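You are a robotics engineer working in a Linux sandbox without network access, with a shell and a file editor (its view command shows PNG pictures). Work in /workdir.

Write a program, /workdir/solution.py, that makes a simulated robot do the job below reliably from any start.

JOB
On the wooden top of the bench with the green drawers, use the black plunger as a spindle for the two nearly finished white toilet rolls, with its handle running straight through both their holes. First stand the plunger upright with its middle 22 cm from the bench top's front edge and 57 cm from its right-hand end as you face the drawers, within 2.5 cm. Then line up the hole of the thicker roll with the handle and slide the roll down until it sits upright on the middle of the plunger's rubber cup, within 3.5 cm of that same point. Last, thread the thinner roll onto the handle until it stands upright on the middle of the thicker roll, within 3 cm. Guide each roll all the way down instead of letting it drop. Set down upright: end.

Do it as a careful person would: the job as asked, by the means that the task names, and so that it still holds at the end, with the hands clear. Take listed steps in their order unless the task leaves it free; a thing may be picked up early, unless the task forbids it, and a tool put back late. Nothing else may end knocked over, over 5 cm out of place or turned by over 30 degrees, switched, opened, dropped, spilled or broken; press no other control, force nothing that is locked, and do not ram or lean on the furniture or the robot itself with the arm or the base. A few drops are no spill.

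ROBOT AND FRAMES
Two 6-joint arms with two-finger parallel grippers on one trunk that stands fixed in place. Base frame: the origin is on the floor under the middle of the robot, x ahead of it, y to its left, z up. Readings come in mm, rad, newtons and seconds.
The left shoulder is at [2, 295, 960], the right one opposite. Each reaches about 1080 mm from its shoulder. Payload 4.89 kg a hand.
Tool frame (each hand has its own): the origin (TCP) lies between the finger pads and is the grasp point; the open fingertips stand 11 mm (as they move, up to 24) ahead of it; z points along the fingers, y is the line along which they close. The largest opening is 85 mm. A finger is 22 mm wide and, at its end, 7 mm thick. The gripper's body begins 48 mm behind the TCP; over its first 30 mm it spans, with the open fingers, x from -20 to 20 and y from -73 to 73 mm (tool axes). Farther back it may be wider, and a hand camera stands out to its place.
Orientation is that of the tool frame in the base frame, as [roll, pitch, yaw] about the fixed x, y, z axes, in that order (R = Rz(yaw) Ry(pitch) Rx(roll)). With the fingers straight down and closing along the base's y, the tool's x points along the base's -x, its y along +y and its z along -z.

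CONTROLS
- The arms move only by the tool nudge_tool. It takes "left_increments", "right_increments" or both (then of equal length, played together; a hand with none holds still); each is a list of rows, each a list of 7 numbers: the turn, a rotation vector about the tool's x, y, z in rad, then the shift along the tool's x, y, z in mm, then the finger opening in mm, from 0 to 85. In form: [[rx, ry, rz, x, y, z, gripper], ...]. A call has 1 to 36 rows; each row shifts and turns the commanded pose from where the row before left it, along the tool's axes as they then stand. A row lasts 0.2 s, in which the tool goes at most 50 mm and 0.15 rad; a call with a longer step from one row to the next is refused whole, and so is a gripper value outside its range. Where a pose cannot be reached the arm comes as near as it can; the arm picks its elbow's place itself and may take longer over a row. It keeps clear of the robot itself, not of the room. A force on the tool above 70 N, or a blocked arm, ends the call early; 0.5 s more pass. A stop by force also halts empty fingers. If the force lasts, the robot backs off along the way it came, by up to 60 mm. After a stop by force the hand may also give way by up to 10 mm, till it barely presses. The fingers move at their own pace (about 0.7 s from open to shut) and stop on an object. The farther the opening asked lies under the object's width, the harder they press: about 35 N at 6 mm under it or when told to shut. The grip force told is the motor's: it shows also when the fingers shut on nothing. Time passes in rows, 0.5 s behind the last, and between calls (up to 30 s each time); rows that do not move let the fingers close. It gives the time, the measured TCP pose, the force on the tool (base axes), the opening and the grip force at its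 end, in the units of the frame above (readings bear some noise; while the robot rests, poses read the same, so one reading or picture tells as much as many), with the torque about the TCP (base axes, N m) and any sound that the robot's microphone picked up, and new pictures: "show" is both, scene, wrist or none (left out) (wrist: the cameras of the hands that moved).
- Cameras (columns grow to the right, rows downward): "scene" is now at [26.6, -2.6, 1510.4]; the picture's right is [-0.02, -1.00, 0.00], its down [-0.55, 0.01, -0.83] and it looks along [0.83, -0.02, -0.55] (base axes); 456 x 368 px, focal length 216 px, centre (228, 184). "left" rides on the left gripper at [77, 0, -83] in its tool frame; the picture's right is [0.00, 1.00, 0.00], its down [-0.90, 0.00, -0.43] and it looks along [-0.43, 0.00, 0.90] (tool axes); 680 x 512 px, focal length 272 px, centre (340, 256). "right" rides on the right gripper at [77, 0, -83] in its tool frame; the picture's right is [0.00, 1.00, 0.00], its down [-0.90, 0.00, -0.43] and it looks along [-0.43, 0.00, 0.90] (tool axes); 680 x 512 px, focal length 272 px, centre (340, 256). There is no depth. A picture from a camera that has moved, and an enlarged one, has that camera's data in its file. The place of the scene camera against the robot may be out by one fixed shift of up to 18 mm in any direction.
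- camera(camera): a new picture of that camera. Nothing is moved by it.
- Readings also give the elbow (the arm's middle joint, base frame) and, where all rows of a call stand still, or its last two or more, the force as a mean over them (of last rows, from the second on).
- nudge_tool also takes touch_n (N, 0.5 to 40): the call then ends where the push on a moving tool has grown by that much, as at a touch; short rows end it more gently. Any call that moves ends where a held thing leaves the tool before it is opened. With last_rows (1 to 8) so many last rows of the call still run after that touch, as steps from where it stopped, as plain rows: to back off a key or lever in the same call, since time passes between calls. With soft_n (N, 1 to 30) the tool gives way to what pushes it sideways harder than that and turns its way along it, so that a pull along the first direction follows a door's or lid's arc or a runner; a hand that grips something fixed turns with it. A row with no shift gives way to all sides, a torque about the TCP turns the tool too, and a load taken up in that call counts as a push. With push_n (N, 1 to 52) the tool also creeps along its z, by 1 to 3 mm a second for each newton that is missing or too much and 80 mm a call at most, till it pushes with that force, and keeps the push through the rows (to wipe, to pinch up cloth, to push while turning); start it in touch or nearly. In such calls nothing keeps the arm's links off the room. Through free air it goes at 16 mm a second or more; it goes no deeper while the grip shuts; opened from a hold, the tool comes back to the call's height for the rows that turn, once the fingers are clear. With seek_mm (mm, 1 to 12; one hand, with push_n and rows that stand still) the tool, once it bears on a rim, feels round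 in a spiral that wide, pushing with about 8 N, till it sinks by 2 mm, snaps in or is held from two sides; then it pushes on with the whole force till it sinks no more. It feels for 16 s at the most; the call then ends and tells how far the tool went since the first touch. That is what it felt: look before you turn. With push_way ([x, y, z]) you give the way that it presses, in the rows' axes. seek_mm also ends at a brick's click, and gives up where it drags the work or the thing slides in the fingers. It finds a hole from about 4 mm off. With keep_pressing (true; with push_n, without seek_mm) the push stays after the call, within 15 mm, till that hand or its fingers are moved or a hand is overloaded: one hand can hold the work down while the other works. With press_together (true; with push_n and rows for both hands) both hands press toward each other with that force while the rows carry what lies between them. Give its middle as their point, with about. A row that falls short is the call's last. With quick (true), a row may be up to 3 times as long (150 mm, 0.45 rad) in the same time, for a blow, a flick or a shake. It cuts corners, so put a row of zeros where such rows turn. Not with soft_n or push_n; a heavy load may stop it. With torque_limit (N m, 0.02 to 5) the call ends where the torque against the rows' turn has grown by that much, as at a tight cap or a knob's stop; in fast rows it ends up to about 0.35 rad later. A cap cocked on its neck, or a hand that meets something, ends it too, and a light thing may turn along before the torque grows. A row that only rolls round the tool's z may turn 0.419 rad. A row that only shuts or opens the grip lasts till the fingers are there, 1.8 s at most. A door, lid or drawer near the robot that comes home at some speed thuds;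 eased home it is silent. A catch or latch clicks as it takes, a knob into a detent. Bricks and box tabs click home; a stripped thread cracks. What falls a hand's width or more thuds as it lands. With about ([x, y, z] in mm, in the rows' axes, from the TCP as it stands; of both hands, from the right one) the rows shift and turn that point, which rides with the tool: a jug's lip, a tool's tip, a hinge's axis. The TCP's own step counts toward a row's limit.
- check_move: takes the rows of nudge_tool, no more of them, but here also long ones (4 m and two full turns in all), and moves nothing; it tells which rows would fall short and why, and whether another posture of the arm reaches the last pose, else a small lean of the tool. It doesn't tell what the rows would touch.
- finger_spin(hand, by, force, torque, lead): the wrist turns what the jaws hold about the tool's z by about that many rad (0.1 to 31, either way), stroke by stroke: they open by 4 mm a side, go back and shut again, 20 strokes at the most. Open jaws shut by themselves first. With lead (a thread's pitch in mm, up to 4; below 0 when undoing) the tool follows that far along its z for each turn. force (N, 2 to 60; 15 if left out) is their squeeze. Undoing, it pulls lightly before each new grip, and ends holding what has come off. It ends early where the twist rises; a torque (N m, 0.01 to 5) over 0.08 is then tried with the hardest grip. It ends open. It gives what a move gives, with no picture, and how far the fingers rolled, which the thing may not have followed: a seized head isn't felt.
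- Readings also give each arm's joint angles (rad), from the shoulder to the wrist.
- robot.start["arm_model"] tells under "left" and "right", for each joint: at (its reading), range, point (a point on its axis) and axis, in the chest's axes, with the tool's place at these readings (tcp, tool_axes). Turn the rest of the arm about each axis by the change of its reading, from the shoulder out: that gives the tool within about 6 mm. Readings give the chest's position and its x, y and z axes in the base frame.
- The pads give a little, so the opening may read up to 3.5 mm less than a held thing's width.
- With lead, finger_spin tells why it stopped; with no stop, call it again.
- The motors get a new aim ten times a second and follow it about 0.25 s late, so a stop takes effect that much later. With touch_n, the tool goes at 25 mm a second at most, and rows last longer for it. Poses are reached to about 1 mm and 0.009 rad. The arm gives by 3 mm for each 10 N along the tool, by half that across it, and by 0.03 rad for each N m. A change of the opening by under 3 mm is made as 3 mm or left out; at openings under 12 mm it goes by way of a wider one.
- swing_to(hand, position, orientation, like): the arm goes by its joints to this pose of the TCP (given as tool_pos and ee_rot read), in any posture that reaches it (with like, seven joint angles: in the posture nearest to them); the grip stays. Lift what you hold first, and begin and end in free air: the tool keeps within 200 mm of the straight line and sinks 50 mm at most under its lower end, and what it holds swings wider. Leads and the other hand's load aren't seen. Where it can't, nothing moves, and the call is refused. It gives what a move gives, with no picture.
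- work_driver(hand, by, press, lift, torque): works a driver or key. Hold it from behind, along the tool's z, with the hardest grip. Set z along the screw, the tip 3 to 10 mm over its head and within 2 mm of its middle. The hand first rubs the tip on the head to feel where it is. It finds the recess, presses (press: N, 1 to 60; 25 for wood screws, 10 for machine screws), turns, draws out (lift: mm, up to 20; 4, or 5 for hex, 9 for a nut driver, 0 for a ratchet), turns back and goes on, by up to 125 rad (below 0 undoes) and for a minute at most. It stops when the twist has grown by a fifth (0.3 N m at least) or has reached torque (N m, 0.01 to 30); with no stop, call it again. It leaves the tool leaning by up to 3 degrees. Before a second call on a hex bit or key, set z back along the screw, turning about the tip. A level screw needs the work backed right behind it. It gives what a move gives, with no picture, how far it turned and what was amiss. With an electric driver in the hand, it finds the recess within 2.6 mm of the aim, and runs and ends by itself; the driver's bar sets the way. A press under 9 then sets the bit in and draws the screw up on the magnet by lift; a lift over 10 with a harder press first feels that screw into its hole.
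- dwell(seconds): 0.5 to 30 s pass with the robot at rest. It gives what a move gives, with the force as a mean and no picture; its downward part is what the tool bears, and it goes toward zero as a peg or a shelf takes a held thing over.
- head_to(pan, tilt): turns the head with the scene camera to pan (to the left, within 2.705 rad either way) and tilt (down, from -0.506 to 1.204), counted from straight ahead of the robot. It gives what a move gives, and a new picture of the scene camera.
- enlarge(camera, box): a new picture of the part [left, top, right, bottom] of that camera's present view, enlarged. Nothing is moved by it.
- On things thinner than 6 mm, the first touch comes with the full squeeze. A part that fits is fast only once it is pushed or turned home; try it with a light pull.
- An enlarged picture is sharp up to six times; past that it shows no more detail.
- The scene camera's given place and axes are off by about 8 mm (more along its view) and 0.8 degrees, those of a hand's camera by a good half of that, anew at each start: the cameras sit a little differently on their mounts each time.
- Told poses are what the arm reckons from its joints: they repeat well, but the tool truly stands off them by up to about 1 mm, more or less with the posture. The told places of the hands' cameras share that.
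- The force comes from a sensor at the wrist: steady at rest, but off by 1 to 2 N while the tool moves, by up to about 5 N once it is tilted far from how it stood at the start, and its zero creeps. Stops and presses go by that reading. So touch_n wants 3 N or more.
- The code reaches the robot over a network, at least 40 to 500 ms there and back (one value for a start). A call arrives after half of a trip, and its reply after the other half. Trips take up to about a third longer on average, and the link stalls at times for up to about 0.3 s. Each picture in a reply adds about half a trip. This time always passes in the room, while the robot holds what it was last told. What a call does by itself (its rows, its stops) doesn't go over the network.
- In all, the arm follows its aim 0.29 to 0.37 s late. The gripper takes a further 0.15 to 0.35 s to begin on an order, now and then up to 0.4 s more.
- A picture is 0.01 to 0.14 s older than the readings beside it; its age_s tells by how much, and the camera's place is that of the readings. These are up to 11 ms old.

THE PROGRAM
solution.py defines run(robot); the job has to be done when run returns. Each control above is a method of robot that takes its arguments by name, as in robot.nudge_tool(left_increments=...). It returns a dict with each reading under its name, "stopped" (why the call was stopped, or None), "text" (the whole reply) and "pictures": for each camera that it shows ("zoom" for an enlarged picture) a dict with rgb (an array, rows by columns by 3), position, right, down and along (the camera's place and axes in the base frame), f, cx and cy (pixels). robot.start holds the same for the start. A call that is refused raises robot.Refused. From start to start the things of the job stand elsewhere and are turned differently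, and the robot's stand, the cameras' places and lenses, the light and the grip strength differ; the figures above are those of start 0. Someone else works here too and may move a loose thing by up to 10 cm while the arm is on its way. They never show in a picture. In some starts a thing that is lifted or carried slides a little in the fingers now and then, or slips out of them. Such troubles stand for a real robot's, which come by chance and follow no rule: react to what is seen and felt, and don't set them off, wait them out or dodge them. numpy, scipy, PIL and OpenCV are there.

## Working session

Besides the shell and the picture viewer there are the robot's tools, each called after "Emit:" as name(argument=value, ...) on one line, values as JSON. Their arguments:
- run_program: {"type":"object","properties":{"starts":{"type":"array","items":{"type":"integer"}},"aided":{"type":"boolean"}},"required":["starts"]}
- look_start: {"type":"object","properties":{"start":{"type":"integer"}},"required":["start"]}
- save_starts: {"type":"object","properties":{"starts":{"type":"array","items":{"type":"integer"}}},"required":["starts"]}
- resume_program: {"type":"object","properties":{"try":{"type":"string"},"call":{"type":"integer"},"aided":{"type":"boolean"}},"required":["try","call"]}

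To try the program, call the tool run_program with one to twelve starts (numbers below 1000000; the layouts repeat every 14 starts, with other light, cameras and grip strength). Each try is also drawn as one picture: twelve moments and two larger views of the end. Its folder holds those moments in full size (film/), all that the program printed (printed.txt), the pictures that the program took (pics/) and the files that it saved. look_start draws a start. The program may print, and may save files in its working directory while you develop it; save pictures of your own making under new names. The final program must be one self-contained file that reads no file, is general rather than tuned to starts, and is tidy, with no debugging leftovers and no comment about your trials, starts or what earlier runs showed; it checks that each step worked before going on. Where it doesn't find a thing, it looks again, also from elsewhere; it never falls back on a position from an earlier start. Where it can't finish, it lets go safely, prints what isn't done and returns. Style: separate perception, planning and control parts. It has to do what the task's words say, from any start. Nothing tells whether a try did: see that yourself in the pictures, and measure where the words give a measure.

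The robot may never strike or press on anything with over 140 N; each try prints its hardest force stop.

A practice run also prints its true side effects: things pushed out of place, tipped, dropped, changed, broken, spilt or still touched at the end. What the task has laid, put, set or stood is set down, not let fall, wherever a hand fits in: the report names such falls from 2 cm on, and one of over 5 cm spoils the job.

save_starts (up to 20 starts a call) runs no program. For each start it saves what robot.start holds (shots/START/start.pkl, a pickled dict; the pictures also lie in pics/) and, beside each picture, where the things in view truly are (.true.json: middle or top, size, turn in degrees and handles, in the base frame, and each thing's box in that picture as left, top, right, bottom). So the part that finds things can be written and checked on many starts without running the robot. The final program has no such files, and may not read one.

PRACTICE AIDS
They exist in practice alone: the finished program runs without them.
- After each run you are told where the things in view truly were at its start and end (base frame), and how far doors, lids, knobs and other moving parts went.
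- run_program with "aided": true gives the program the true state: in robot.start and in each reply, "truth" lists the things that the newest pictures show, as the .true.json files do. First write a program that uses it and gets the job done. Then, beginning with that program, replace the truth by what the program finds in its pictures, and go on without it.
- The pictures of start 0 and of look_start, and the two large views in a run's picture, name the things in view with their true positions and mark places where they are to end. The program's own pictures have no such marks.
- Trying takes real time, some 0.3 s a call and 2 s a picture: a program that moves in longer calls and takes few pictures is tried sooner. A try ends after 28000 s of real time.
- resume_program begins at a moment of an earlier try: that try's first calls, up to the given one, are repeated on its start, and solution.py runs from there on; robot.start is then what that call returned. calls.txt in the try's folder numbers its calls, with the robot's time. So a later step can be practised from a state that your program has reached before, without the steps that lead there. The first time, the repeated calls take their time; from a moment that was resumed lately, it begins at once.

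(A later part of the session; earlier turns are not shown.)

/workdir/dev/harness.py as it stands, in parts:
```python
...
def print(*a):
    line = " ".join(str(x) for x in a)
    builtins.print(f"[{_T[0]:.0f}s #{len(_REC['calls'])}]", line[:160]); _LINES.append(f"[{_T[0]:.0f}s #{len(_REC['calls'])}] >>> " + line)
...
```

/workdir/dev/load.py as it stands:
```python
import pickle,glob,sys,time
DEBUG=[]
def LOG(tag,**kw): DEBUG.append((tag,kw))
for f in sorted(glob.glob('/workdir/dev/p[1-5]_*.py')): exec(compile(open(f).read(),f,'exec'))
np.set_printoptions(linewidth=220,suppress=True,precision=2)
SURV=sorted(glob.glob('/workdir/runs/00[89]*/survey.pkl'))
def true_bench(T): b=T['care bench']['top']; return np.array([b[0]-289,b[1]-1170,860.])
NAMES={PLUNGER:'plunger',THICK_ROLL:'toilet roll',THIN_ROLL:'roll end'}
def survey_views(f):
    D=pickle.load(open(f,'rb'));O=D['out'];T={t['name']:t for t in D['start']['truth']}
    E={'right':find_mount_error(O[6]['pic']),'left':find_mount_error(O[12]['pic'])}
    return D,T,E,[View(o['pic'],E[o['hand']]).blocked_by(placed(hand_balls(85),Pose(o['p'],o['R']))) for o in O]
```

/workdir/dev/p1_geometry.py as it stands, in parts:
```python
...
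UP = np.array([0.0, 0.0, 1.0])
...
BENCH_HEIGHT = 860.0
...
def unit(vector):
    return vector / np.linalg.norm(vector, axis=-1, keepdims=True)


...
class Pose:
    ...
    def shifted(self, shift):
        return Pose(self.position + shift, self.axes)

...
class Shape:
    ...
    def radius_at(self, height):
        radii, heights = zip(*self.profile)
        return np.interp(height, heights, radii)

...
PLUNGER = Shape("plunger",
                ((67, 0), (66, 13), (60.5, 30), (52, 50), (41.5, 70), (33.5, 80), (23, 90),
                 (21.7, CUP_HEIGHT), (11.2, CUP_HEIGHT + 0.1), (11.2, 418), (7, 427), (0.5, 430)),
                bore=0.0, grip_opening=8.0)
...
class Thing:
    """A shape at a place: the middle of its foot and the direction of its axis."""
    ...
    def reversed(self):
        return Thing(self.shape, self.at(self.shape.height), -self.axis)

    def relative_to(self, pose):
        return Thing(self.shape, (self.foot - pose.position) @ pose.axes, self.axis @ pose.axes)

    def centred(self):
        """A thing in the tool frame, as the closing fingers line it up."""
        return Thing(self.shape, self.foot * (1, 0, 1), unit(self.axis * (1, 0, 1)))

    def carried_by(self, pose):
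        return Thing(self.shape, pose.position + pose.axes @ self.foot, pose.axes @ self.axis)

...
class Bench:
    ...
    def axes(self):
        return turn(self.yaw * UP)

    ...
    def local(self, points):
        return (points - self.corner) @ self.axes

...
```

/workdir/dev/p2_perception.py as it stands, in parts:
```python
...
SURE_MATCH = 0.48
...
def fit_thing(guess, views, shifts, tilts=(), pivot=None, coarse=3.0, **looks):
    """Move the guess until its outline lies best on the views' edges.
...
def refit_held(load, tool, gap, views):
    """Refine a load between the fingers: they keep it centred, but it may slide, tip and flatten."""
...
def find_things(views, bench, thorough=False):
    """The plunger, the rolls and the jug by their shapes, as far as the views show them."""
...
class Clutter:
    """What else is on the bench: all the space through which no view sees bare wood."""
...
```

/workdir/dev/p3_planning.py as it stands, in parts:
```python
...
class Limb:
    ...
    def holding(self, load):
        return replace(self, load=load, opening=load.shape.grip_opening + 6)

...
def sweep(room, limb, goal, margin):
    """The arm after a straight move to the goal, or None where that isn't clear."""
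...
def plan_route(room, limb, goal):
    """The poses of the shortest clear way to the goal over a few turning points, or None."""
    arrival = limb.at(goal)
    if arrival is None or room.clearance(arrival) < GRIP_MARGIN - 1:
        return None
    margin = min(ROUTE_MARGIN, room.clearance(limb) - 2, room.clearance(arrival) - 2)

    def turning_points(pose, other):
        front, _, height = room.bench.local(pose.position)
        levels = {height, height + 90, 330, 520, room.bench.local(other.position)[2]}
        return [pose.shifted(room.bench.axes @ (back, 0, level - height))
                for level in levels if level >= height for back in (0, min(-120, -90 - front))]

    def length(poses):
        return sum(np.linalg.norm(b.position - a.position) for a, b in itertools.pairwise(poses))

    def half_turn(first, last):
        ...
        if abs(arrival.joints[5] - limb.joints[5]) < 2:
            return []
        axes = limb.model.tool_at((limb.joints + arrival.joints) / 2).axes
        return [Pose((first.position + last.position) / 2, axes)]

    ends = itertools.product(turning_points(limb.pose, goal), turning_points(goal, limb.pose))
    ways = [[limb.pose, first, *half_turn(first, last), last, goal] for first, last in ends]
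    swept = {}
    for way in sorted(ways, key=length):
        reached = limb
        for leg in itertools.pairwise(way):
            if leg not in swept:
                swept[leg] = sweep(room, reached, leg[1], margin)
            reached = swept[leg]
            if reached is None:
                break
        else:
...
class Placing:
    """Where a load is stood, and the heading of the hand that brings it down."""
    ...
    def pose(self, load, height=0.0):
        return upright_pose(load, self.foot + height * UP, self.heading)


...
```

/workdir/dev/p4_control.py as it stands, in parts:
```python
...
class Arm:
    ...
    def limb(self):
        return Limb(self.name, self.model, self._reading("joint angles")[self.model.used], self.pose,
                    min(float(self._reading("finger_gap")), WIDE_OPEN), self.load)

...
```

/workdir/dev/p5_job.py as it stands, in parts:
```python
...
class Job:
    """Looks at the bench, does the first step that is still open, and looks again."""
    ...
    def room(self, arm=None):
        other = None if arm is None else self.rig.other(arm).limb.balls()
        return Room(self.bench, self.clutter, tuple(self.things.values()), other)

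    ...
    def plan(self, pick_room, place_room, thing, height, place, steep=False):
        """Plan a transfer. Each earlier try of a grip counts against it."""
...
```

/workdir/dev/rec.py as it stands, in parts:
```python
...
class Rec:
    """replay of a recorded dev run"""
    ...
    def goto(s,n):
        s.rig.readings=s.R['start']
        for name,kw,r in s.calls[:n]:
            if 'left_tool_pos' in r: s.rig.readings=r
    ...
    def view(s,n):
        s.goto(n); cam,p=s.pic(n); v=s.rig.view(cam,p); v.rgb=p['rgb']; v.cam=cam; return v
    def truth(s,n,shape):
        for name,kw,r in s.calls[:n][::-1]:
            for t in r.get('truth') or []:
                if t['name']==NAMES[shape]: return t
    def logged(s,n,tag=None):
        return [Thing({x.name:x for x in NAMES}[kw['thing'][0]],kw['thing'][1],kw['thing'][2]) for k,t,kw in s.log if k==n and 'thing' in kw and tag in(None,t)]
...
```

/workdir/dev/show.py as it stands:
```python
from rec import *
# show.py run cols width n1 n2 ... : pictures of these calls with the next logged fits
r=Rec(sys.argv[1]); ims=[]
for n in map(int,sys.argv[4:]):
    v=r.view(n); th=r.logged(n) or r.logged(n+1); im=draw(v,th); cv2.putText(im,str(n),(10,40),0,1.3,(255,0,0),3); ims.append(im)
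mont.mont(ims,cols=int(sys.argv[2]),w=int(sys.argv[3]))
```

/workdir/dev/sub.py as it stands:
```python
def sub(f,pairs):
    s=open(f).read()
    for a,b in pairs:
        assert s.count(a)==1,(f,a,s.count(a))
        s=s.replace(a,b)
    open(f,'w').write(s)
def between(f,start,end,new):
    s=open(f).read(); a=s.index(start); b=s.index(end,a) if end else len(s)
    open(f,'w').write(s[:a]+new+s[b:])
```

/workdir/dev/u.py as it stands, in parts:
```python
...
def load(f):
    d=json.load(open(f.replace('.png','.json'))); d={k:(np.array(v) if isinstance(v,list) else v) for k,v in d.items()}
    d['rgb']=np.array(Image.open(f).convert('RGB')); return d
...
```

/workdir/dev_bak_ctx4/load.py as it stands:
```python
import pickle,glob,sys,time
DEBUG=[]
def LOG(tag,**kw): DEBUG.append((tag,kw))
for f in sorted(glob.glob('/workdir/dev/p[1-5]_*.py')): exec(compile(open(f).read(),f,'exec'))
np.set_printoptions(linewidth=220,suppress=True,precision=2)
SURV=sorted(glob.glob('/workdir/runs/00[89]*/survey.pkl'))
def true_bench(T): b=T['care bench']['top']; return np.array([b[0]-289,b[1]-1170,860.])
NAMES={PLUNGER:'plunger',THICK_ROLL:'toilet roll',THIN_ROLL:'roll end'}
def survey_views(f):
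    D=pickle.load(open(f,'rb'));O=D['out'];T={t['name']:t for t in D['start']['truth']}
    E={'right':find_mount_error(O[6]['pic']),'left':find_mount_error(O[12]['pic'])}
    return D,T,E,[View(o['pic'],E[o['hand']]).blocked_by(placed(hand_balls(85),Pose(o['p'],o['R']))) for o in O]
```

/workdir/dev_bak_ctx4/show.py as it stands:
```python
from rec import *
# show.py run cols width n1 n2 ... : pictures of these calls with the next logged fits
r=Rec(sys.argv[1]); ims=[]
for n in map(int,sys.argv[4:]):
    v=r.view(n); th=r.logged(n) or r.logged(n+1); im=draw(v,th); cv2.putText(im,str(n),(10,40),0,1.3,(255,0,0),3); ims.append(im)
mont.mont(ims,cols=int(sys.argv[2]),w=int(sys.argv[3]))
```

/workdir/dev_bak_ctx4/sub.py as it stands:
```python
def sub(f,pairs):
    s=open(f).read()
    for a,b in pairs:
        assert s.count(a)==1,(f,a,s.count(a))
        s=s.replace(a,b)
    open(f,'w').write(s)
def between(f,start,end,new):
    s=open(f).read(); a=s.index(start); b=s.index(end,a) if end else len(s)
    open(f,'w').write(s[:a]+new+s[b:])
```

Emit:
run_program(starts=[14,15,16,17,19,20,22,25], aided=true)

```text
start 14: the program ran to its end; ended at 407 s after 185 calls; force stops 0; side effects: none; picture: runs/017_start14/film.png
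truly, at the start (base frame, mm): plunger middle [721.0, 256.0, 1075.0], turned 92.0 degrees; care bench top [869.0, 600.0, 860.0], turned -90.0 degrees; toilet roll middle [706.0, -263.0, 909.0], turned 135.0 degrees; roll end middle [664.0, -40.0, 910.0], turned 138.0 degrees; battery middle [760.0, 390.0, 885.0], turned 180.0 degrees
truly, at the end (base frame, mm): plunger middle [800.0, -3.0, 1075.0], turned 62.0 degrees; care bench top [869.0, 600.0, 860.0], turned -90.0 degrees; toilet roll middle [799.0, -3.0, 1025.0], turned 150.0 degrees; roll end middle [800.0, -2.0, 1124.0], turned 138.0 degrees
truly, parts that move: sanitiser box start button slides from 0 (shut) to 3 (open) mm: -0 at the start, -0 to -0 on the way, -0 at the end; face steamer switch slides from 0 (shut) to 16 (open) mm: 0 at the start, 0 to 0 on the way, 0 at the end; sanitiser box lid turns from 0 (shut) to 105 (open) degrees: -0 at the start, -0 to -0 on the way, -0 at the end; water alarm cover turns from 0 (shut) to 110 (open) degrees: -0 at the start, -0 to -0 on the way, -0 at the end; water alarm test button slides from 0 (shut) to 3 (open) mm: -0 at the start, -0 to -0 on the way, -0 at the end; curling wand switch slides from 0 (shut) to 26 (open) mm: 0 at the start, 0 to 0 on the way, 0 at the end; battery tester test button slides from 0 (shut) to 3 (open) mm: -0 at the start, -0 to -0 on the way, -0 at the end; battery tester cover turns from 0 (shut) to 110 (open) degrees: -0 at the start, -0 to -0 on the way, -0 at the end
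[41s #18] Standing the plunger on its spot.
[126s #56] Threading the thicker roll.
[163s #72] FORCED DROP thicker roll 0.82
[166s #74] Setback: forced.
[207s #92] Threading the thicker roll.
[311s #142] Threading the thinner roll.
[407s #185] Done: the plunger stands 2 mm from its spot, with both rolls on it.

start 15: the program ran to its end; ended at 423 s after 199 calls; force stops 0; side effects: none; picture: runs/017_start15/film.png
truly, at the start (base frame, mm): plunger middle [718.0, 189.0, 1075.0], turned 84.0 degrees; care bench top [869.0, 600.0, 860.0], turned -90.0 degrees; toilet roll middle [625.0, -212.0, 909.0], turned -32.0 degrees; roll end middle [662.0, -45.0, 910.0], turned -42.0 degrees
truly, at the end (base frame, mm): plunger middle [796.0, -1.0, 1075.0], turned 69.0 degrees; care bench top [869.0, 600.0, 860.0], turned -90.0 degrees; toilet roll middle [796.0, 0.0, 1025.0], turned 91.0 degrees; roll end middle [797.0, -1.0, 1124.0], turned -42.0 degrees
truly, parts that move: sanitiser box start button slides from 0 (shut) to 3 (open) mm: -0 at the start, -0 to -0 on the way, -0 at the end; face steamer switch slides from 0 (shut) to 16 (open) mm: 0 at the start, 0 to 0 on the way, 0 at the end; sanitiser box lid turns from 0 (shut) to 105 (open) degrees: -0 at the start, -0 to -0 on the way, -0 at the end; water alarm cover turns from 0 (shut) to 110 (open) degrees: -0 at the start, -0 to -0 on the way, -0 at the end; water alarm test button slides from 0 (shut) to 3 (open) mm: -0 at the start, -0 to -0 on the way, -0 at the end; battery tester test button slides from 0 (shut) to 3 (open) mm: -0 at the start, -0 to -0 on the way, -0 at the end; battery tester cover turns from 0 (shut) to 110 (open) degrees: -0 at the start, -0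 to -0 on the way, -0 at the end; curling wand switch slides from 0 (shut) to 26 (open) mm: 0 at the start, 0 to 0 on the way, 0 at the end
[37s #18] Standing the plunger on its spot.
[110s #53] Threading the thicker roll.
[142s #69] FORCED DROP thicker roll 0.4
[144s #71] Setback: forced.
[218s #101] Threading the thicker roll.
[335s #153] Threading the thinner roll.
[423s #199] Done: the plunger stands 3 mm from its spot, with both rolls on it.

start 16: the program ran to its end; ended at 439 s after 192 calls; force stops 0; side effects: none; picture: runs/017_start16/film.png
truly, at the start (base frame, mm): plunger middle [730.0, 190.0, 1075.0], turned 180.0 degrees; care bench top [869.0, 600.0, 860.0], turned -90.0 degrees; toilet roll middle [649.0, -306.0, 909.0], turned -63.0 degrees; roll end middle [683.0, -39.0, 910.0], turned -68.0 degrees
truly, at the end (base frame, mm): plunger middle [798.0, -3.0, 1075.0], turned 165.0 degrees; care bench top [869.0, 600.0, 860.0], turned -90.0 degrees; toilet roll middle [796.0, -4.0, 1025.0], turned -57.0 degrees; roll end middle [798.0, -3.0, 1124.0], turned -60.0 degrees
truly, parts that move: sanitiser box start button slides from 0 (shut) to 3 (open) mm: -0 at the start, -0 to -0 on the way, -0 at the end; face steamer switch slides from 0 (shut) to 16 (open) mm: 0 at the start, 0 to 0 on the way, 0 at the end; sanitiser box lid turns from 0 (shut) to 105 (open) degrees: -0 at the start, -0 to -0 on the way, -0 at the end; water alarm cover turns from 0 (shut) to 110 (open) degrees: -0 at the start, -0 to -0 on the way, -0 at the end; water alarm test button slides from 0 (shut) to 3 (open) mm: -0 at the start, -0 to -0 on the way, -0 at the end; battery tester test button slides from 0 (shut) to 3 (open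) mm: -0 at the start, -0 to -0 on the way, -0 at the end; battery tester cover turns from 0 (shut) to 110 (open) degrees: -0 at the start, -0 to -0 on the way, -0 at the end; curling wand switch slides from 0 (shut) to 26 (open) mm: 0 at the start, 0 to 0 on the way, 0 at the end
[44s #18] Standing the plunger on its spot.
[130s #53] Threading the thicker roll.
[248s #109] Threading the thinner roll.
[284s #125] FORCED DROP thinner roll 0.32
[288s #127] Setback: forced.
[333s #145] Threading the thinner roll.
[439s #192] Done: the plunger stands 3 mm from its spot, with both rolls on it.

start 17: the program ran to its end; ended at 607 s after 276 calls; force stops 0; side effects: none; picture: runs/017_start17/film.png
truly, at the start (base frame, mm): plunger middle [718.0, 286.0, 1075.0], turned -2.0 degrees; care bench top [869.0, 600.0, 860.0], turned -90.0 degrees; toilet roll middle [691.0, -190.0, 909.0], turned -107.0 degrees; roll end middle [668.0, -68.0, 910.0], turned -131.0 degrees; battery middle [760.0, 390.0, 885.0], turned 180.0 degrees
truly, at the end (base frame, mm): plunger middle [801.0, 0.0, 1075.0], turned 28.0 degrees; care bench top [869.0, 600.0, 860.0], turned -90.0 degrees; toilet roll middle [802.0, -4.0, 1025.0], turned -179.0 degrees; roll end middle [802.0, -3.0, 1124.0], turned -15.0 degrees
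truly, parts that move: sanitiser box start button slides from 0 (shut) to 3 (open) mm: -0 at the start, -0 to -0 on the way, -0 at the end; face steamer switch slides from 0 (shut) to 16 (open) mm: 0 at the start, 0 to 0 on the way, 0 at the end; curling wand switch slides from 0 (shut) to 26 (open) mm: 0 at the start, 0 to 0 on the way, 0 at the end; sanitiser box lid turns from 0 (shut) to 105 (open) degrees: -0 at the start, -0 to -0 on the way, -0 at the end; water alarm cover turns from 0 (shut) to 110 (open) degrees: -0 at the start, -0 to -0 on the way, -0 at the end; water alarm test button slides from 0 (shut) to 3 (open) mm: -0 at the start, -0 to -0 on the way, -0 at the end; battery tester test button slides from 0 (shut) to 3 (open) mm: -0 at the start, -0 to -0 on the way, -0 at the end; battery tester cover turns from 0 (shut) to 110 (open) degrees: -0 at the start, -0 to -0 on the way, -0 at the end
[40s #18] Standing the plunger on its spot.
[72s #34] Setback: it isn't clear how the plunger sits in the fingers.
[72s #36] Setback: it isn't clear how the plunger sits in the fingers.
[80s #39] Setback: it isn't clear how the plunger sits in the fingers.
[130s #58] Standing the plunger on its spot.
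[208s #93] Threading the thicker roll.
[240s #109] Setback: the thicker roll has slipped out of the fingers.
[284s #127] Threading the thicker roll.
[387s #179] Threading the thinner roll.
[420s #194] FORCED DROP thinner roll 0.65
[424s #196] Setback: forced.
[498s #226] Threading the thinner roll.
[607s #276] Done: the plunger stands 3 mm from its spot, with both rolls on it.

start 19: the program ran to its end; ended at 715 s after 315 calls; force stops 0; side effects: none; picture: runs/017_start19/film.png
truly, at the start (base frame, mm): plunger middle [718.0, 287.0, 1075.0], turned -91.0 degrees; care bench top [869.0, 650.0, 860.0], turned -90.0 degrees; toilet roll middle [852.0, -282.0, 909.0], turned 93.0 degrees; roll end middle [680.0, 0.0, 910.0], turned -180.0 degrees
truly, at the end (base frame, mm): plunger middle [802.0, 49.0, 1075.0], turned -104.0 degrees; care bench top [869.0, 650.0, 860.0], turned -90.0 degrees; toilet roll middle [803.0, 48.0, 1025.0], turned -59.0 degrees; roll end middle [804.0, 50.0, 1124.0], turned 1.0 degrees
truly, parts that move: sanitiser box start button slides from 0 (shut) to 3 (open) mm: -0 at the start, -0 to -0 on the way, -0 at the end; face steamer switch slides from 0 (shut) to 16 (open) mm: 0 at the start, 0 to 0 on the way, 0 at the end; sanitiser box lid turns from 0 (shut) to 105 (open) degrees: -0 at the start, -0 to -0 on the way, -0 at the end; water alarm cover turns from 0 (shut) to 110 (open) degrees: -0 at the start, -0 to -0 on the way, -0 at the end; water alarm test button slides from 0 (shut) to 3 (open) mm: -0 at the start, -0 to -0 on the way, -0 at the end; curling wand switch slides from 0 (shut) to 26 (open) mm: 0 at the start, 0 to 0 on the way, 0 at the end; battery tester test button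 slides from 0 (shut) to 3 (open) mm: -0 at the start, -0 to -0 on the way, -0 at the end; battery tester cover turns from 0 (shut) to 110 (open) degrees: -0 at the start, -0 to -0 on the way, -0 at the end
[38s #18] Standing the plunger on its spot.
[67s #34] Setback: it isn't clear how the plunger sits in the fingers.
[67s #36] Setback: it isn't clear how the plunger sits in the fingers.
[75s #39] Setback: it isn't clear how the plunger sits in the fingers.
[121s #57] Standing the plunger on its spot.
[198s #94] Moving the thicker roll to a free spot.
[274s #128] Threading the thicker roll.
[306s #145] Setback: the thicker roll has slipped out of the fingers.
[344s #162] Threading the thicker roll.
[377s #179] FORCED DROP thicker roll 0.47
[380s #181] Setback: forced.
[453s #207] Threading the thicker roll.
[602s #267] Threading the thinner roll.
[715s #315] Done: the plunger stands 3 mm from its spot, with both rolls on it.

start 20: the program ran to its end; ended at 626 s after 230 calls; force stops 0; side effects: thin roll tipped; thin roll on the floor; thin roll was dropped, not set down; picture: runs/017_start20/film.png
truly, at the start (base frame, mm): plunger middle [730.0, 190.0, 1075.0], turned 180.0 degrees; care bench top [869.0, 600.0, 860.0], turned -90.0 degrees; toilet roll middle [823.0, -232.0, 909.0], turned 107.0 degrees; roll end middle [680.0, -50.0, 910.0], turned 180.0 degrees; battery middle [760.0, 390.0, 885.0], turned 180.0 degrees
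truly, at the end (base frame, mm): plunger middle [800.0, -1.0, 1075.0], turned -179.0 degrees; care bench top [869.0, 600.0, 860.0], turned -90.0 degrees; roll end middle [680.0, -50.0, 910.0], turned 180.0 degrees; battery middle [760.0, 440.0, 885.0], turned 180.0 degrees; battery middle [760.0, 390.0, 885.0], turned 180.0 degrees; battery middle [760.0, 490.0, 885.0], turned 180.0 degrees; battery middle [760.0, 540.0, 885.0], turned 180.0 degrees
truly, parts that move: sanitiser box start button slides from 0 (shut) to 3 (open) mm: -0 at the start, -0 to -0 on the way, -0 at the end; face steamer switch slides from 0 (shut) to 16 (open) mm: 0 at the start, 0 to 0 on the way, 0 at the end; curling wand switch slides from 0 (shut) to 26 (open) mm: 0 at the start, 0 to 0 on the way, 0 at the end; sanitiser box lid turns from 0 (shut) to 105 (open) degrees: -0 at the start, -0 to -0 on the way, -0 at the end; water alarm cover turns from 0 (shut) to 110 (open) degrees: -0 at the start, -0 to -0 on the way, -0 at the end; water alarm test button slides from 0 (shut) to 3 (open) mm: -0 at the start, -0 to -0 on the way, -0 at the end; battery tester test button slides from 0 (shut) to 3 (open) mm: -0 at the start, -0 to -0 on the way, -0 at the end; battery tester cover turns from 0 (shut) to 110 (open) degrees: -0 at the start, -0 to -0 on the way, -0 at the end
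[38s #18] Standing the plunger on its spot.
[114s #53] Threading the thicker roll.
[148s #68] FORCED DROP thicker roll 0.73
[151s #70] Setback: forced.
[225s #100] Setback: the thicker roll isn't to be seen on the bench.
[306s #126] Setback: the thicker roll isn't to be seen on the bench.
[388s #152] Setback: the thicker roll isn't to be seen on the bench.
[468s #178] Setback: the thicker roll isn't to be seen on the bench.
[547s #204] Setback: the thicker roll isn't to be seen on the bench.
[626s #230] Not in place: thicker roll, thinner roll

start 22: the program ran to its end; ended at 422 s after 194 calls; force stops 0; side effects: thin roll tipped; picture: runs/017_start22/film.png
truly, at the start (base frame, mm): plunger middle [780.0, 190.0, 1075.0], turned 180.0 degrees; care bench top [919.0, 600.0, 860.0], turned -90.0 degrees; toilet roll middle [856.0, -283.0, 909.0], turned -68.0 degrees; roll end middle [746.0, -63.0, 910.0], turned -91.0 degrees
truly, at the end (base frame, mm): plunger middle [849.0, -1.0, 1075.0], turned 160.0 degrees; care bench top [919.0, 600.0, 860.0], turned -90.0 degrees; toilet roll middle [850.0, -5.0, 1025.0], turned 105.0 degrees; roll end middle [849.0, 1.0, 1124.0], turned -94.0 degrees
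truly, parts that move: main breaker turns from 0 (shut) to 60 (open) degrees: 60 at the start, 60 to 60 on the way, 60 at the end; sanitiser box start button slides from 0 (shut) to 3 (open) mm: -0 at the start, -0 to -0 on the way, -0 at the end; face steamer switch slides from 0 (shut) to 16 (open) mm: 0 at the start, 0 to 0 on the way, 0 at the end; curling wand switch slides from 0 (shut) to 26 (open) mm: 0 at the start, 0 to 0 on the way, 0 at the end; sanitiser box lid turns from 0 (shut) to 105 (open) degrees: -0 at the start, -0 to -0 on the way, -0 at the end; water alarm cover turns from 0 (shut) to 110 (open) degrees: -0 at the start, -0 to -0 on the way, -0 at the end; water alarm test button slides from 0 (shut) to 3 (open) mm: -0 at the start, -0 to -0 on the way, -0 at the end; battery tester test button slides from 0 (shut) to 3 (open) mm: -0 at the start, -0 to -0 on the way, -0 at the end
[37s #18] Standing the plunger on its spot.
[109s #53] Threading the thicker roll.
[138s #68] FORCED DROP thicker roll 0.35
[140s #70] Setback: forced.
[209s #96] Threading the thicker roll.
[335s #148] Threading the thinner roll.
[422s #194] Done: the plunger stands 2 mm from its spot, with both rolls on it.

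start 25: the program ran to its end; ended at 407 s after 192 calls; force stops 0; side effects: thin roll tipped; picture: runs/017_start25/film.png
truly, at the start (base frame, mm): plunger middle [782.0, 171.0, 1075.0], turned -68.0 degrees; care bench top [919.0, 600.0, 860.0], turned -90.0 degrees; toilet roll middle [721.0, -214.0, 909.0], turned -110.0 degrees; roll end middle [730.0, -50.0, 910.0], turned 180.0 degrees
truly, at the end (base frame, mm): plunger middle [849.0, 2.0, 1075.0], turned -69.0 degrees; care bench top [919.0, 600.0, 860.0], turned -90.0 degrees; toilet roll middle [850.0, 3.0, 1025.0], turned -75.0 degrees; roll end middle [850.0, 0.0, 1124.0], turned -176.0 degrees
truly, parts that move: sanitiser box start button slides from 0 (shut) to 3 (open) mm: -0 at the start, -0 to -0 on the way, -0 at the end; face steamer switch slides from 0 (shut) to 16 (open) mm: 0 at the start, 0 to 0 on the way, 0 at the end; sanitiser box lid turns from 0 (shut) to 105 (open) degrees: -0 at the start, -0 to -0 on the way, -0 at the end; water alarm cover turns from 0 (shut) to 110 (open) degrees: -0 at the start, -0 to -0 on the way, -0 at the end; water alarm test button slides from 0 (shut) to 3 (open) mm: -0 at the start, -0 to -0 on the way, -0 at the end; curling wand switch slides from 0 (shut) to 26 (open) mm: 0 at the start, 0 to 0 on the way, 0 at the end; battery tester test button slides from 0 (shut) to 3 (open) mm: -0 at the start, -0 to -0 on the way, -0 at the end; gifts drawer slides from 0 (shut) to 350 (open) mm: 0 at the start, 0 to 0 on the way, 0 at the end
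[36s #18] Standing the plunger on its spot.
[109s #53] Threading the thicker roll.
[139s #69] FORCED DROP thicker roll 0.59
[142s #71] Setback: forced.
[208s #97] Threading the thicker roll.
[321s #146] Threading the thinner roll.
[407s #192] Done: the plunger stands 3 mm from its spot, with both rolls on it.
```

```bash
cd /workdir/dev; cat > t20.py <<'EOF'
import pickle,glob,numpy as np,re
np.set_printoptions(suppress=True)
for f in sorted(glob.glob('../runs/01[1-9]*/rec.pkl')+glob.glob('../runs/0[2-9]*/rec.pkl')):
    R=pickle.load(open(f,'rb')); log=open(f.replace('rec.pkl','log.txt')).read().split('\n')
    for line in log:
        m=re.match(r'\[(\d+)s #(\d+)\] >>> (Setback: the (\w+).* slipped|FORCED DROP (\w+))',line)
        if not m: continue
        n=int(m[2]); nm={'thicker':'toilet roll','thinner':'roll end','plunger':'plunger'}[m[4] or m[5]]
        c=R['calls'][n-1]; h='left' if 'left_increments' in c[1] else 'right'
        before=[t for cc in R['calls'][:n] for t in (cc[2].get('truth') or []) if t['name']==nm]
        after=[t for cc in R['calls'][n+2:n+14] for t in (cc[2].get('truth') or []) if t['name']==nm]
        tg=max(cc[2]['time'] for cc in R['calls'][:n] if cc[0]=='nudge_tool' and len(list(cc[1].values())[0])==1)
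        print(f[8:-8],'F' if m[5] else 'nat',nm,'tcp',np.round(c[2][h+'_tool_pos']),'->',after and {k:v for k,v in after[-1].items() if k in('centre','tilt','turn','yaw','axis')}, 'dt',round(c[2]['time']-tg,1))
print(after[-1])
EOF
python3 t20.py; grep -A6 "#32\]" ../runs/017_start17/log.txt | cut -c1-170;  grep -A8 "#32\]" ../runs/017_start19/log.txt | cut -c1-170
```

```text
011_start1 nat roll end tcp [ 661.  -44. 1115.] -> {'centre': [725.0, -270.0, 881.0], 'yaw': -91.0, 'tilt': 90} dt 5.1
014_start12 nat toilet roll tcp [ 708. -206.  987.] -> {'centre': [672.0, -267.0, 909.0], 'yaw': -102.0, 'tilt': 0} dt 4.1
015_start0 F toilet roll tcp [ 796.    0. 1281.] -> {'centre': [798.0, 5.0, 1025.0], 'yaw': 148.0, 'tilt': 0} dt 21.5
015_start10 F roll end tcp [ 682.   50. 1360.] -> {'centre': [750.0, -5.0, 881.0], 'yaw': -89.0, 'tilt': 90} dt 7.5
015_start11 F toilet roll tcp [ 772. -128. 1360.] -> {'centre': [842.0, -96.0, 890.0], 'yaw': -85.0, 'tilt': 90} dt 10.4
015_start2 nat toilet roll tcp [ 736. -137. 1166.] -> {'centre': [653.0, -141.0, 889.0], 'yaw': -86.0, 'tilt': 90} dt 9.6
015_start2 F roll end tcp [ 804.   -2. 1283.] -> {'centre': [802.0, 0.0, 1124.0], 'yaw': -58.0, 'tilt': 0} dt 19.6
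015_start3 F toilet roll tcp [ 725. -130. 1223.] -> {'centre': [724.0, -132.0, 909.0], 'yaw': -109.0, 'tilt': 0} dt 8.1
015_start9 F roll end tcp [ 668.   -2. 1222.] -> {'centre': [701.0, -207.0, 881.0], 'yaw': 79.0, 'tilt': 90} dt 6.4
016_start10 F roll end tcp [ 683.   46. 1361.] -> {'centre': [749.0, 2.0, 881.0], 'yaw': -98.0, 'tilt': 90} dt 7.5
016_start11 nat toilet roll tcp [ 721. -214.  987.] -> {'centre': [723.0, -213.0, 909.0], 'yaw': -107.0, 'tilt': 0} dt 1.7
016_start11 F toilet roll tcp [ 774. -130. 1360.] -> {'centre': [794.0, -296.0, 889.0], 'yaw': 76.0, 'tilt': 90} dt 10.4
016_start3 F toilet roll tcp [ 724. -131. 1223.] -> {'centre': [725.0, -132.0, 909.0], 'yaw': -109.0, 'tilt': 0} dt 8.0
016_start9 F roll end tcp [ 668.   -2. 1223.] -> {'centre': [706.0, -191.0, 881.0], 'yaw': 81.0, 'tilt': 90} dt 6.4
017_start14 F toilet roll tcp [ 752. -142. 1310.] -> {'centre': [744.0, -154.0, 909.0], 'yaw': 151.0, 'tilt': 0} dt 10.8
017_start15 F toilet roll tcp [ 701. -116. 1144.] -> {'centre': [715.0, -198.0, 889.0], 'yaw': 8.0, 'tilt': 90} dt 8.6
017_start16 F roll end tcp [ 683.  -38. 1113.] -> {'centre': [681.0, -37.0, 910.0], 'yaw': -55.0, 'tilt': 0} dt 5.9
017_start17 nat toilet roll tcp [ 726. -128.  987.] -> {'centre': [720.0, -138.0, 909.0], 'yaw': -119.0, 'tilt': 0} dt 4.4
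017_start17 F roll end tcp [ 668.  -67. 1242.] -> {'centre': [745.0, -224.0, 881.0], 'yaw': -81.0, 'tilt': 90} dt 7.0
017_start19 nat toilet roll tcp [ 670. -100. 1070.] -> {'centre': [702.0, -97.0, 909.0], 'yaw': 31.0, 'tilt': 0} dt 7.3
017_start19 F toilet roll tcp [ 718.  -76. 1171.] -> {'centre': [709.0, 8.0, 889.0], 'yaw': 10.0, 'tilt': 90} dt 7.4
017_start20 F toilet roll tcp [ 582.  -64. 1286.] -> {'centre': [278.0, -245.0, 29.0], 'yaw': -44.0, 'tilt': 90} dt 9.1
017_start22 F toilet roll tcp [ 851. -281. 1125.] -> {'centre': [921.0, -234.0, 889.0], 'yaw': -56.0, 'tilt': 90} dt 5.7
017_start25 F toilet roll tcp [ 772. -126. 1219.] -> {'centre': [747.0, -53.0, 889.0], 'yaw': 171.0, 'tilt': 90} dt 8.5
{'name': 'toilet roll', 'centre': [747.0, -53.0, 889.0], 'size': [60.0, 60.0, 98.0], 'yaw': 171.0, 'tilt': 90, 'foot_top_z': [852.0, 926.0]}
[72s #32]     left rows 19 -> [ 798.    0. 1145.] gap 22.4 14.5N f [1.3, 1.4, -0.3]  
[72s #34] held plunger [ 769.1   11.4 1112.6] lean 10.1 ERR [ 5.1 -7.6 27.6] tilt 13 {'match': 0.37}
[72s #34] >>> Setback: it isn't clear how the plunger sits in the fingers.
[72s #36] held plunger [ 769.    11.5 1113.3] lean 10.7 ERR [ 5.  -7.5 28.3] tilt 13 {'match': 0.36}
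[72s #36] >>> Setback: it isn't clear how the plunger sits in the fingers.
[80s #37]     left rows 2 -> [ 798.    1. 1145.] gap 20.8 15.1N f [1.0, 0.9, -0.7]  
[80s #39] held plunger [ 768.5   10.3 1112.5] lean 10.6 ERR [ 4.5 -8.7 28.5] tilt 12 {'match': 0.35}
[67s #32]     left rows 17 -> [ 801.   48. 1147.] gap 20.4 33.8N f [-0.6, 3.9, 5.3]  
[67s #34] held plunger [ 767.1   55.7 1125. ] lean 16.1 ERR [  6.1 -20.3  41. ] tilt 19 {'match': 0.28}
[67s #34] >>> Setback: it isn't clear how the plunger sits in the fingers.
[67s #36] held plunger [ 767.6   56.4 1124.4] lean 16.1 ERR [  6.6 -19.6  40.4] tilt 18 {'match': 0.29}
[67s #36] >>> Setback: it isn't clear how the plunger sits in the fingers.
[75s #37]     left rows 2 -> [ 800.   48. 1147.] gap 20.7 33.3N f [0.8, 5.3, 8.8]  
[75s #39] held plunger [ 768.4   60.3 1125.1] lean 15.9 ERR [  7.4 -15.7  41.1] tilt 18 {'match': 0.29}
[75s #39] >>> Setback: it isn't clear how the plunger sits in the fingers.
[79s #40]     left rows 23 -> [ 800.   48. 1148.] gap 18.5 34.6N f [-0.5, 3.5, 2.2] touch stopped in row 3 (left hand): the force on the tool changed by as much
```

```bash
cd /workdir/dev; sed -n '/Standing the plunger/,/#34\]/p' ../runs/017_start19/log.txt | head -22 | cut -c1-150 | tail -6; python3 show.py 017_start19 2 640 33 34; python3 - <<'EOF'
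from rec import *
for d in ('017_start17','017_start19'):
    r=Rec(d); print(r.truth(34,PLUNGER)); r.goto(34); print(np.round(r.rig.arms['left'].pose.axes,2).T)
EOF
```

```text
[67s #34] held plunger [ 767.1   55.7 1125. ] lean 16.1 ERR [  6.1 -20.3  41. ] tilt 19 {'match': 0.28}
[121s #57] >>> Standing the plunger on its spot.
[121s #57] plan  {'plan': ('left', array([ 712.,  118., 1090.]), array([ 0.74, -0.2 , -0.64]), 85.0, array([800.,  48., 860.]), -45)}
[130s #58]     right rows 14 -> [ 669.  -60. 1081.] gap 85.1 0.0N f [2.0, -0.9, -0.7]  
[134s #59]     left rows 13 -> [ 630.  141. 1238.] gap 85.1 0.0N f [-0.4, 0.9, -0.1]  
[134s #60] confirm plunger [ 711.5  119.2 1075. ] lean 0.0 ERR [-0.5  1.2  0. ] tilt 0 {'match': 0.56, 'colour': 0.28}
{'name': 'plunger', 'centre': [764.0, 19.0, 1085.0], 'size': [135.0, 135.0, 430.0], 'yaw': 28.0, 'tilt': 13, 'foot_top_z': [856.0, 1313.0], 'handles': [[781.0, 1.0, 1189.0]]}
[[-0.63  0.19 -0.76]
 [ 0.26  0.96  0.02]
 [ 0.73 -0.19 -0.65]]
{'name': 'plunger', 'centre': [761.0, 76.0, 1084.0], 'size': [135.0, 135.0, 430.0], 'yaw': -74.0, 'tilt': 19, 'foot_top_z': [852.0, 1316.0], 'handles': [[783.0, 50.0, 1186.0]]}
[[-0.62  0.2  -0.76]
 [ 0.26  0.97  0.04]
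 [ 0.74 -0.17 -0.65]]
```

View /workdir/pics/m.png

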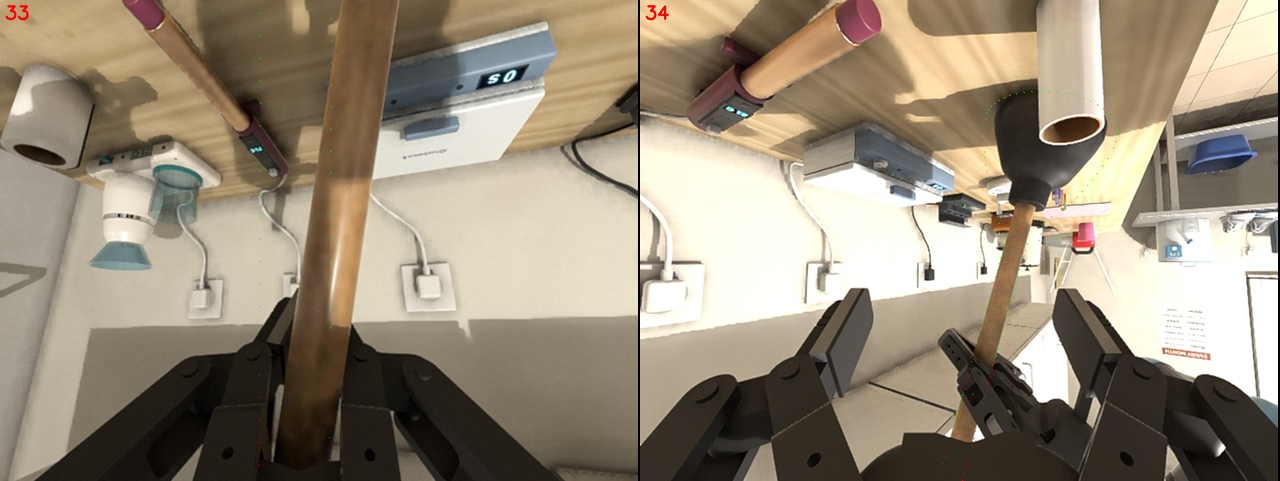

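```bash
cd /workdir/dev; python3 - <<'EOF'
from sub import *
between('p2_perception.py','def refit_held','def colour_of','''def refit_held(load, tool, gap, views):
    """Refine a load between the fingers: they keep it centred, but it may slide, tip and flatten."""
    shape, guess = load.shape, load.centred().carried_by(tool)
    closing = tool.axes[:, 1]
    pivot = (tool.position - guess.foot) @ guess.axis
    flattening = max(0.0, 1 - 1.02 * gap / (2 * shape.radius_at(pivot)))
    squash = np.eye(3) - flattening * np.outer(closing, closing)

    def fit(thing, out, slide, tip, twist, coarse):
        forward = unit(np.cross(closing, thing.axis))
        return fit_thing(thing, views, [(forward, out), (thing.axis, slide), (closing, 2.5)],
                         [(closing, tip), (forward, twist)], pivot, coarse, squash=squash)

    near = fit(guess, 15, 30, 12, 1.5, 3) if shape.bore else fit(guess, 15, 30, 6, 0.75, 3)
    if near[1] > SURE_MATCH:
        return near
    if shape.bore:
        far = fit(guess, 30, 60, 34, 1.5, 6)
    else:
        # A plunger that has slid down drags on the bench and leans any way.
        handle, _ = fit(guess, 12, 1, 26, 20, 6)
        far = fit(handle, 8, 110, 2, 2, 4)
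    return far if far[1] > near[1] + 0.03 else near


''')
EOF
cat > t21.py <<'EOF'
from rec import *
import re
for d,n in (('017_start17',34),('017_start17',39),('017_start19',34),('017_start19',39))+tuple(('013_start7',k) for k,t,kw in Rec('013_start7').log if t=='held' and kw['thing'][0]=='plunger'):
    r=Rec(d); vs=[r.view(n-1),r.view(n)]; arm=r.rig.arms[vs[0].cam]
    k=max(k for k,t,kw in r.log if t=='confirm' and k<n and kw['thing'][0]=='plunger'); th=r.logged(k)[0]; r.goto(k); load=th.relative_to(arm.pose).centred(); r.goto(n)
    t0=time.time(); f,m=refit_held(load,arm.pose,arm.limb.opening,vs); T=r.truth(n,PLUNGER)
    print(d,n,np.round(f.middle-T['centre'],1),round(f.lean,1),T['tilt'],round(m,2),'z',T['centre'][2],round(time.time()-t0,1))
EOF
OMP_NUM_THREADS=1 python3 t21.py
```

```text
017_start17 34 [ 22.5 -13.3  26.8] 1.1 13 0.19 z 1085.0 3.4
017_start17 39 [ 26.5 -15.   51.9] 20.1 12 0.23 z 1084.0 3.2
017_start19 34 [20.2 -5.7 -6.9] 19.2 19 0.32 z 1084.0 3.0
017_start19 39 [20.9 -5.9 -6.3] 19.0 18 0.33 z 1084.0 2.9
013_start7 35 [ 0.1 -0.   1.9] 0.7 0 0.69 z 1129.0 1.4
013_start7 38 [ 5.7 -1.7  1.5] 4.4 2 0.39 z 1077.0 3.0
013_start7 102 [-0.6 -0.6  1. ] 0.7 1 0.69 z 1101.0 1.3
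013_start7 105 [0.3 0.1 1.9] 0.7 1 0.68 z 1076.0 1.5
```

```bash
cd /workdir/dev; python3 - <<'EOF'
from sub import *
between('p2_perception.py','def refit_held','def colour_of','''def refit_held(load, tool, gap, views):
    """Refine a load between the fingers: they keep it centred, but it may slide, tip and flatten."""
    shape, guess = load.shape, load.centred().carried_by(tool)
    closing = tool.axes[:, 1]
    forward = np.cross(closing, guess.axis)
    grip_height = (tool.position - guess.foot) @ guess.axis
    flattening = max(0.0, 1 - 1.02 * gap / (2 * shape.radius_at(grip_height)))

    def fit(thing, out, slide, tip, twist, coarse):
        return fit_thing(thing, views, [(forward, out), (thing.axis, slide), (closing, 2.5)],
                         [(closing, tip), (forward, twist)], (tool.position - thing.foot) @ thing.axis,
                         coarse, squash=np.eye(3) - flattening * np.outer(closing, closing))

    tip = 12 if shape.bore else 6
    near = fit(guess, 15, 30, tip, tip / 8, 3)
    if near[1] > SURE_MATCH:
        return near
    wider = [fit(guess, 30, 60, 3 * tip, tip / 8, 6)]
    if shape is PLUNGER:
        # Once it has slid down to the bench, the cup trails behind and the handle leans any way.
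        trailing = Thing(shape, np.r_[tool.position[:2], BENCH_HEIGHT + 5], UP)
        wider.append(fit(trailing, 40, 7, 26, 20, 8))
    far = max(wider, key=lambda option: option[1])
    return far if far[1] > near[1] + 0.03 else near


''')
EOF
OMP_NUM_THREADS=1 python3 t21.py
```

```text
017_start17 34 [ 0.6  1.6 -0.6] 13.5 13 0.51 z 1085.0 3.6
017_start17 39 [ 0.1 -0.8  0.6] 12.8 12 0.52 z 1084.0 3.7
017_start19 34 [-0.6 -1.2 -3.2] 20.2 19 0.48 z 1084.0 3.3
017_start19 39 [-0.   0.4 -1.5] 19.3 18 0.48 z 1084.0 3.8
013_start7 35 [ 0.1 -0.   1.9] 0.7 0 0.69 z 1129.0 1.3
013_start7 38 [-0.3 -0.8  2.2] 2.0 2 0.56 z 1077.0 3.9
013_start7 102 [-0.6 -0.6  1. ] 0.7 1 0.69 z 1101.0 1.5
013_start7 105 [0.3 0.1 1.9] 0.7 1 0.68 z 1076.0 1.6
```

```bash
cd /workdir/dev; for s in 20 22 25; do sed -n '/Threading the thicker/,/FORCED/p' ../runs/017_start$s/log.txt | sed '/FORCED/q' | grep -v confirm | tail -5 | cut -c1-120; grep "plan " ../runs/017_start$s/log.txt | head -3| tail -2 | cut -c1-160; done; echo; grep -h "right rows\|left rows" ../runs/01[3-7]*/log.txt | awk '{for(i=1;i<=NF;i++) if($i=="gap") g=$(i+1); if (g<60) print}' | sed 's/.*-> \[ *//' | awk '$1<640' | cut -c1-50
```

```text
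[136s #63]     right rows 4 -> [ 826. -233.  932.] gap 85.2 0.2N f [-1.4, 1.9, 1.5]  
[139s #65]     right rows 1 -> [ 826. -233.  932.] gap 50.1 13.3N f [-1.6, 1.4, 1.5]  
[141s #66]     right rows 5 -> [ 826. -233.  987.] gap 50.1 13.4N f [-2.1, 2.3, 0.3]  
[148s #68]     right rows 27 -> [ 582.  -64. 1286.] gap 50.1 13.8N f [-2.2, 1.9, 0.8]  
[148s #68] >>> FORCED DROP thicker roll 0.73
[38s #18] plan  {'plan': ('left', array([ 731.,  192., 1090.]), array([ 0.74, -0.2 , -0.64]), 85.0, array([800.,  -0., 860.]), -15)}
[114s #53] plan  {'plan': ('right', array([ 824., -231.,  932.]), array([ 0.66, -0.38, -0.64]), 85.0, array([802.,   1., 976.]), 15)}
[129s #63]     right rows 4 -> [ 851. -280.  932.] gap 85.2 0.0N f [-1.6, 0.9, 0.6]  
[132s #65]     right rows 1 -> [ 850. -280.  933.] gap 51.2 14.5N f [-2.0, 0.9, 3.7]  
[134s #66]     right rows 5 -> [ 851. -281.  987.] gap 50.8 15.2N f [-1.7, 0.5, -0.4]  
[138s #68]     right rows 10 -> [ 851. -281. 1125.] gap 50.8 15.1N f [-2.0, 0.7, -0.5]  
[138s #68] >>> FORCED DROP thicker roll 0.35
[109s #53] plan  {'plan': ('right', array([ 854., -283.,  932.]), array([ 0.6 , -0.6 , -0.53]), 85.0, array([848.,  -1., 976.]), 15)}
[209s #96] plan  {'plan': None}
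[131s #65]     right rows 1 -> [ 720. -214.  932.] gap 50.0 17.6N f [-1.8, -3.1, 5.7]  
[132s #66]     right rows 5 -> [ 720. -214.  986.] gap 50.5 15.3N f [-0.7, -2.8, 2.6]  
[135s #68]     right rows 8 -> [ 772. -126.  987.] gap 50.5 15.6N f [-1.0, -2.7, 2.3]  
[139s #69]     right rows 16 -> [ 772. -126. 1219.] gap 50.5 15.2N f [-1.0, -3.0, 2.3]  
[139s #69] >>> FORCED DROP thicker roll 0.59
[109s #53] plan  {'plan': ('right', array([ 721., -214.,  932.]), array([ 0.85,  0.  , -0.53]), 85.0, array([850.,   3., 976.]), 15)}
[208s #97] plan  {'plan': None}

626. -211.  933.] gap 51.7 12.7N f [2.0, 0.1, 2.7]
626. -211.  987.] gap 51.7 12.4N f [2.2, 0.0, -1.1
490.    1. 1395.] gap 51.2 12.3N f [2.3, -0.2, -1.
489. -265. 1191.] gap 50.0 17.3N f [0.1, 2.1, -0.3
632. -250.  933.] gap 50.7 16.3N f [0.3, -0.8, 4.4
633. -250.  987.] gap 50.4 16.6N f [-0.1, -0.2, 0.
635. -249.  934.] gap 50.4 16.8N f [0.1, -0.3, 4.2
636. -249.  987.] gap 50.4 16.7N f [-0.5, 0.0, 1.3
488.   -6. 1190.] gap 35.6 12.5N f [-0.3, -0.5, 0.
631. -143.  893.] gap 49.6 15.5N f [-0.3, -0.7, 2.
630. -143.  947.] gap 49.2 15.6N f [-0.1, -0.3, -1
528.  -42. 1267.] gap 49.2 14.2N f [0.7, 0.1, 0.7]
488.   -2. 1394.] gap 49.2 14.8N f [-0.4, 0.5, -0.
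539. -145. 1190.] gap 50.8 18.8N f [-0.4, 1.3, -1.
621. -214.  932.] gap 51.7 12.6N f [-1.4, 1.6, 5.6
622. -214.  986.] gap 51.3 12.3N f [-1.2, 1.4, 1.5
491.   -8. 1190.] gap 50.1 18.2N f [0.5, -0.1, -1.
612.  91. 892.] gap 35.6 15.1N f [0.4, 0.7, 2.1]  
612.  91. 946.] gap 35.6 15.2N f [0.4, 0.6, -0.9] 
582.  -64. 1286.] gap 50.1 13.8N f [-2.2, 1.9, 0.8
582.  -64. 1286.] gap 45.9 0.0N f [-2.5, 1.9, 1.3]
539. -156. 1189.] gap 50.1 11.7N f [0.3, 1.2, -1.0
```

```bash
cd /workdir/dev; python3 - <<'EOF'
from sub import *
sub('p3_planning.py',[
("""    \"\"\"The poses of the shortest clear way to the goal over a few turning points, or None.\"\"\"
""","""    \"\"\"The poses of a short, clear way to the goal, or None. A load stays over the bench if it can.\"\"\"
"""),
("""        return [pose.shifted(room.bench.axes @ (back, 0, level - height))
                for level in levels if level >= height for back in (0, min(-120, -90 - front))]

    def length(poses):
        return sum(np.linalg.norm(b.position - a.position) for a, b in itertools.pairwise(poses))
""","""        fronts = {front, min(front - 120, -90), *((front - 50, 140, 80) if limb.load else ())}
        return [pose.shifted(room.bench.axes @ (new_front - front, 0, level - height))
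                for level in levels if level >= height for new_front in fronts]

    def cost(poses):
        positions = np.array([pose.position for pose in poses])
        off_top = np.maximum(75 - room.bench.local(positions)[:, 0], 0).sum() if limb.load else 0
        return np.linalg.norm(np.diff(positions, axis=0), axis=1).sum() + 10 * off_top
"""),
("sorted(ways, key=length)","sorted(ways, key=cost)"),
])
EOF
cat > t22.py <<'EOF'
# replay the carry of each pick in recorded runs: print the planned route's least from_front
from t4 import *
for d in sys.argv[1:]:
    r=Rec(d); b=r.bench
    for n,(name,kw,rep) in enumerate(r.calls,1):
        h='left' if 'left_increments' in kw else 'right'
        if name!='nudge_tool' or len(kw[h+'_increments'])!=1 or kw[h+'_increments'][0][6] not in (46,32): continue
        p=max(k for k,t,_ in r.log if t=='plan' and k<n); plan=[kw2['plan'] for k,t,kw2 in r.log if t=='plan' and k==p][-1]
        if plan[4][2]<900: continue
        vs=[r.view(k) for k in [k for k in r.files if k<=p][-6:]]
        class FR: start=r.R['start']; Refused=Exception
        job=Job(FR); job.bench=b; job.things=find_things(vs,b,True); job.clutter=Clutter(vs,b,job.things.values())
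        th=r.logged(n-1)[0] if r.logged(n-1) else r.logged(n-2)[0]; job.things.pop(th.shape,None)
        r.goto(n); load=th.relative_to(r.rig.arms[h].pose).centred()
        if load.axis[0]>0: load=load.reversed()
        r.goto(n+1); job.rig.readings=r.rig.readings; arm=job.rig.arms[h]; limb=arm.limb.holding(load)
        pl=Placing(np.array(plan[4]),True,plan[5]); t0=time.time(); room=job.room(arm); out=[]
        inward=(pl.foot-load.carried_by(limb.pose).middle)*(1,1,0); spare=np.linalg.norm(inward)-150
        for goal in ([limb.pose.shifted(spare*unit(inward))] if spare>20 else [])+[pl.pose(load,pl.rise)]:
            route=plan_route(room,limb,goal)
            for q in route or (): limb=sweep(room,limb,q,-99)
            out.append(route and [np.round(b.local(q.position)).astype(int).tolist() for q in route])
        print(d,n,'lying' if th.is_lying else 'up',np.round(b.local(th.middle)[:2]),out,round(time.time()-t0,1),flush=True)
EOF
OMP_NUM_THREADS=1 timeout 570 python3 t22.py 017_start20 017_start15 017_start17 017_start19 017_start22 017_start25 016_start11 016_start10 | sed 's/, /,/g'
```

```text
017_start20 65 up [247. 337.] [None,[[196,337,217],[171,571,534],[221,571,534]]] 0.3Traceback (most recent call last):
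  File "/workdir/dev/t22.py", line 13, in <module>
    th=r.logged(n-1)[0] if r.logged(n-1) else r.logged(n-2)[0]; job.things.pop(th.shape,None)
                                              ~~~~~~~~~~~~~^^^
IndexError: list index out of range
```

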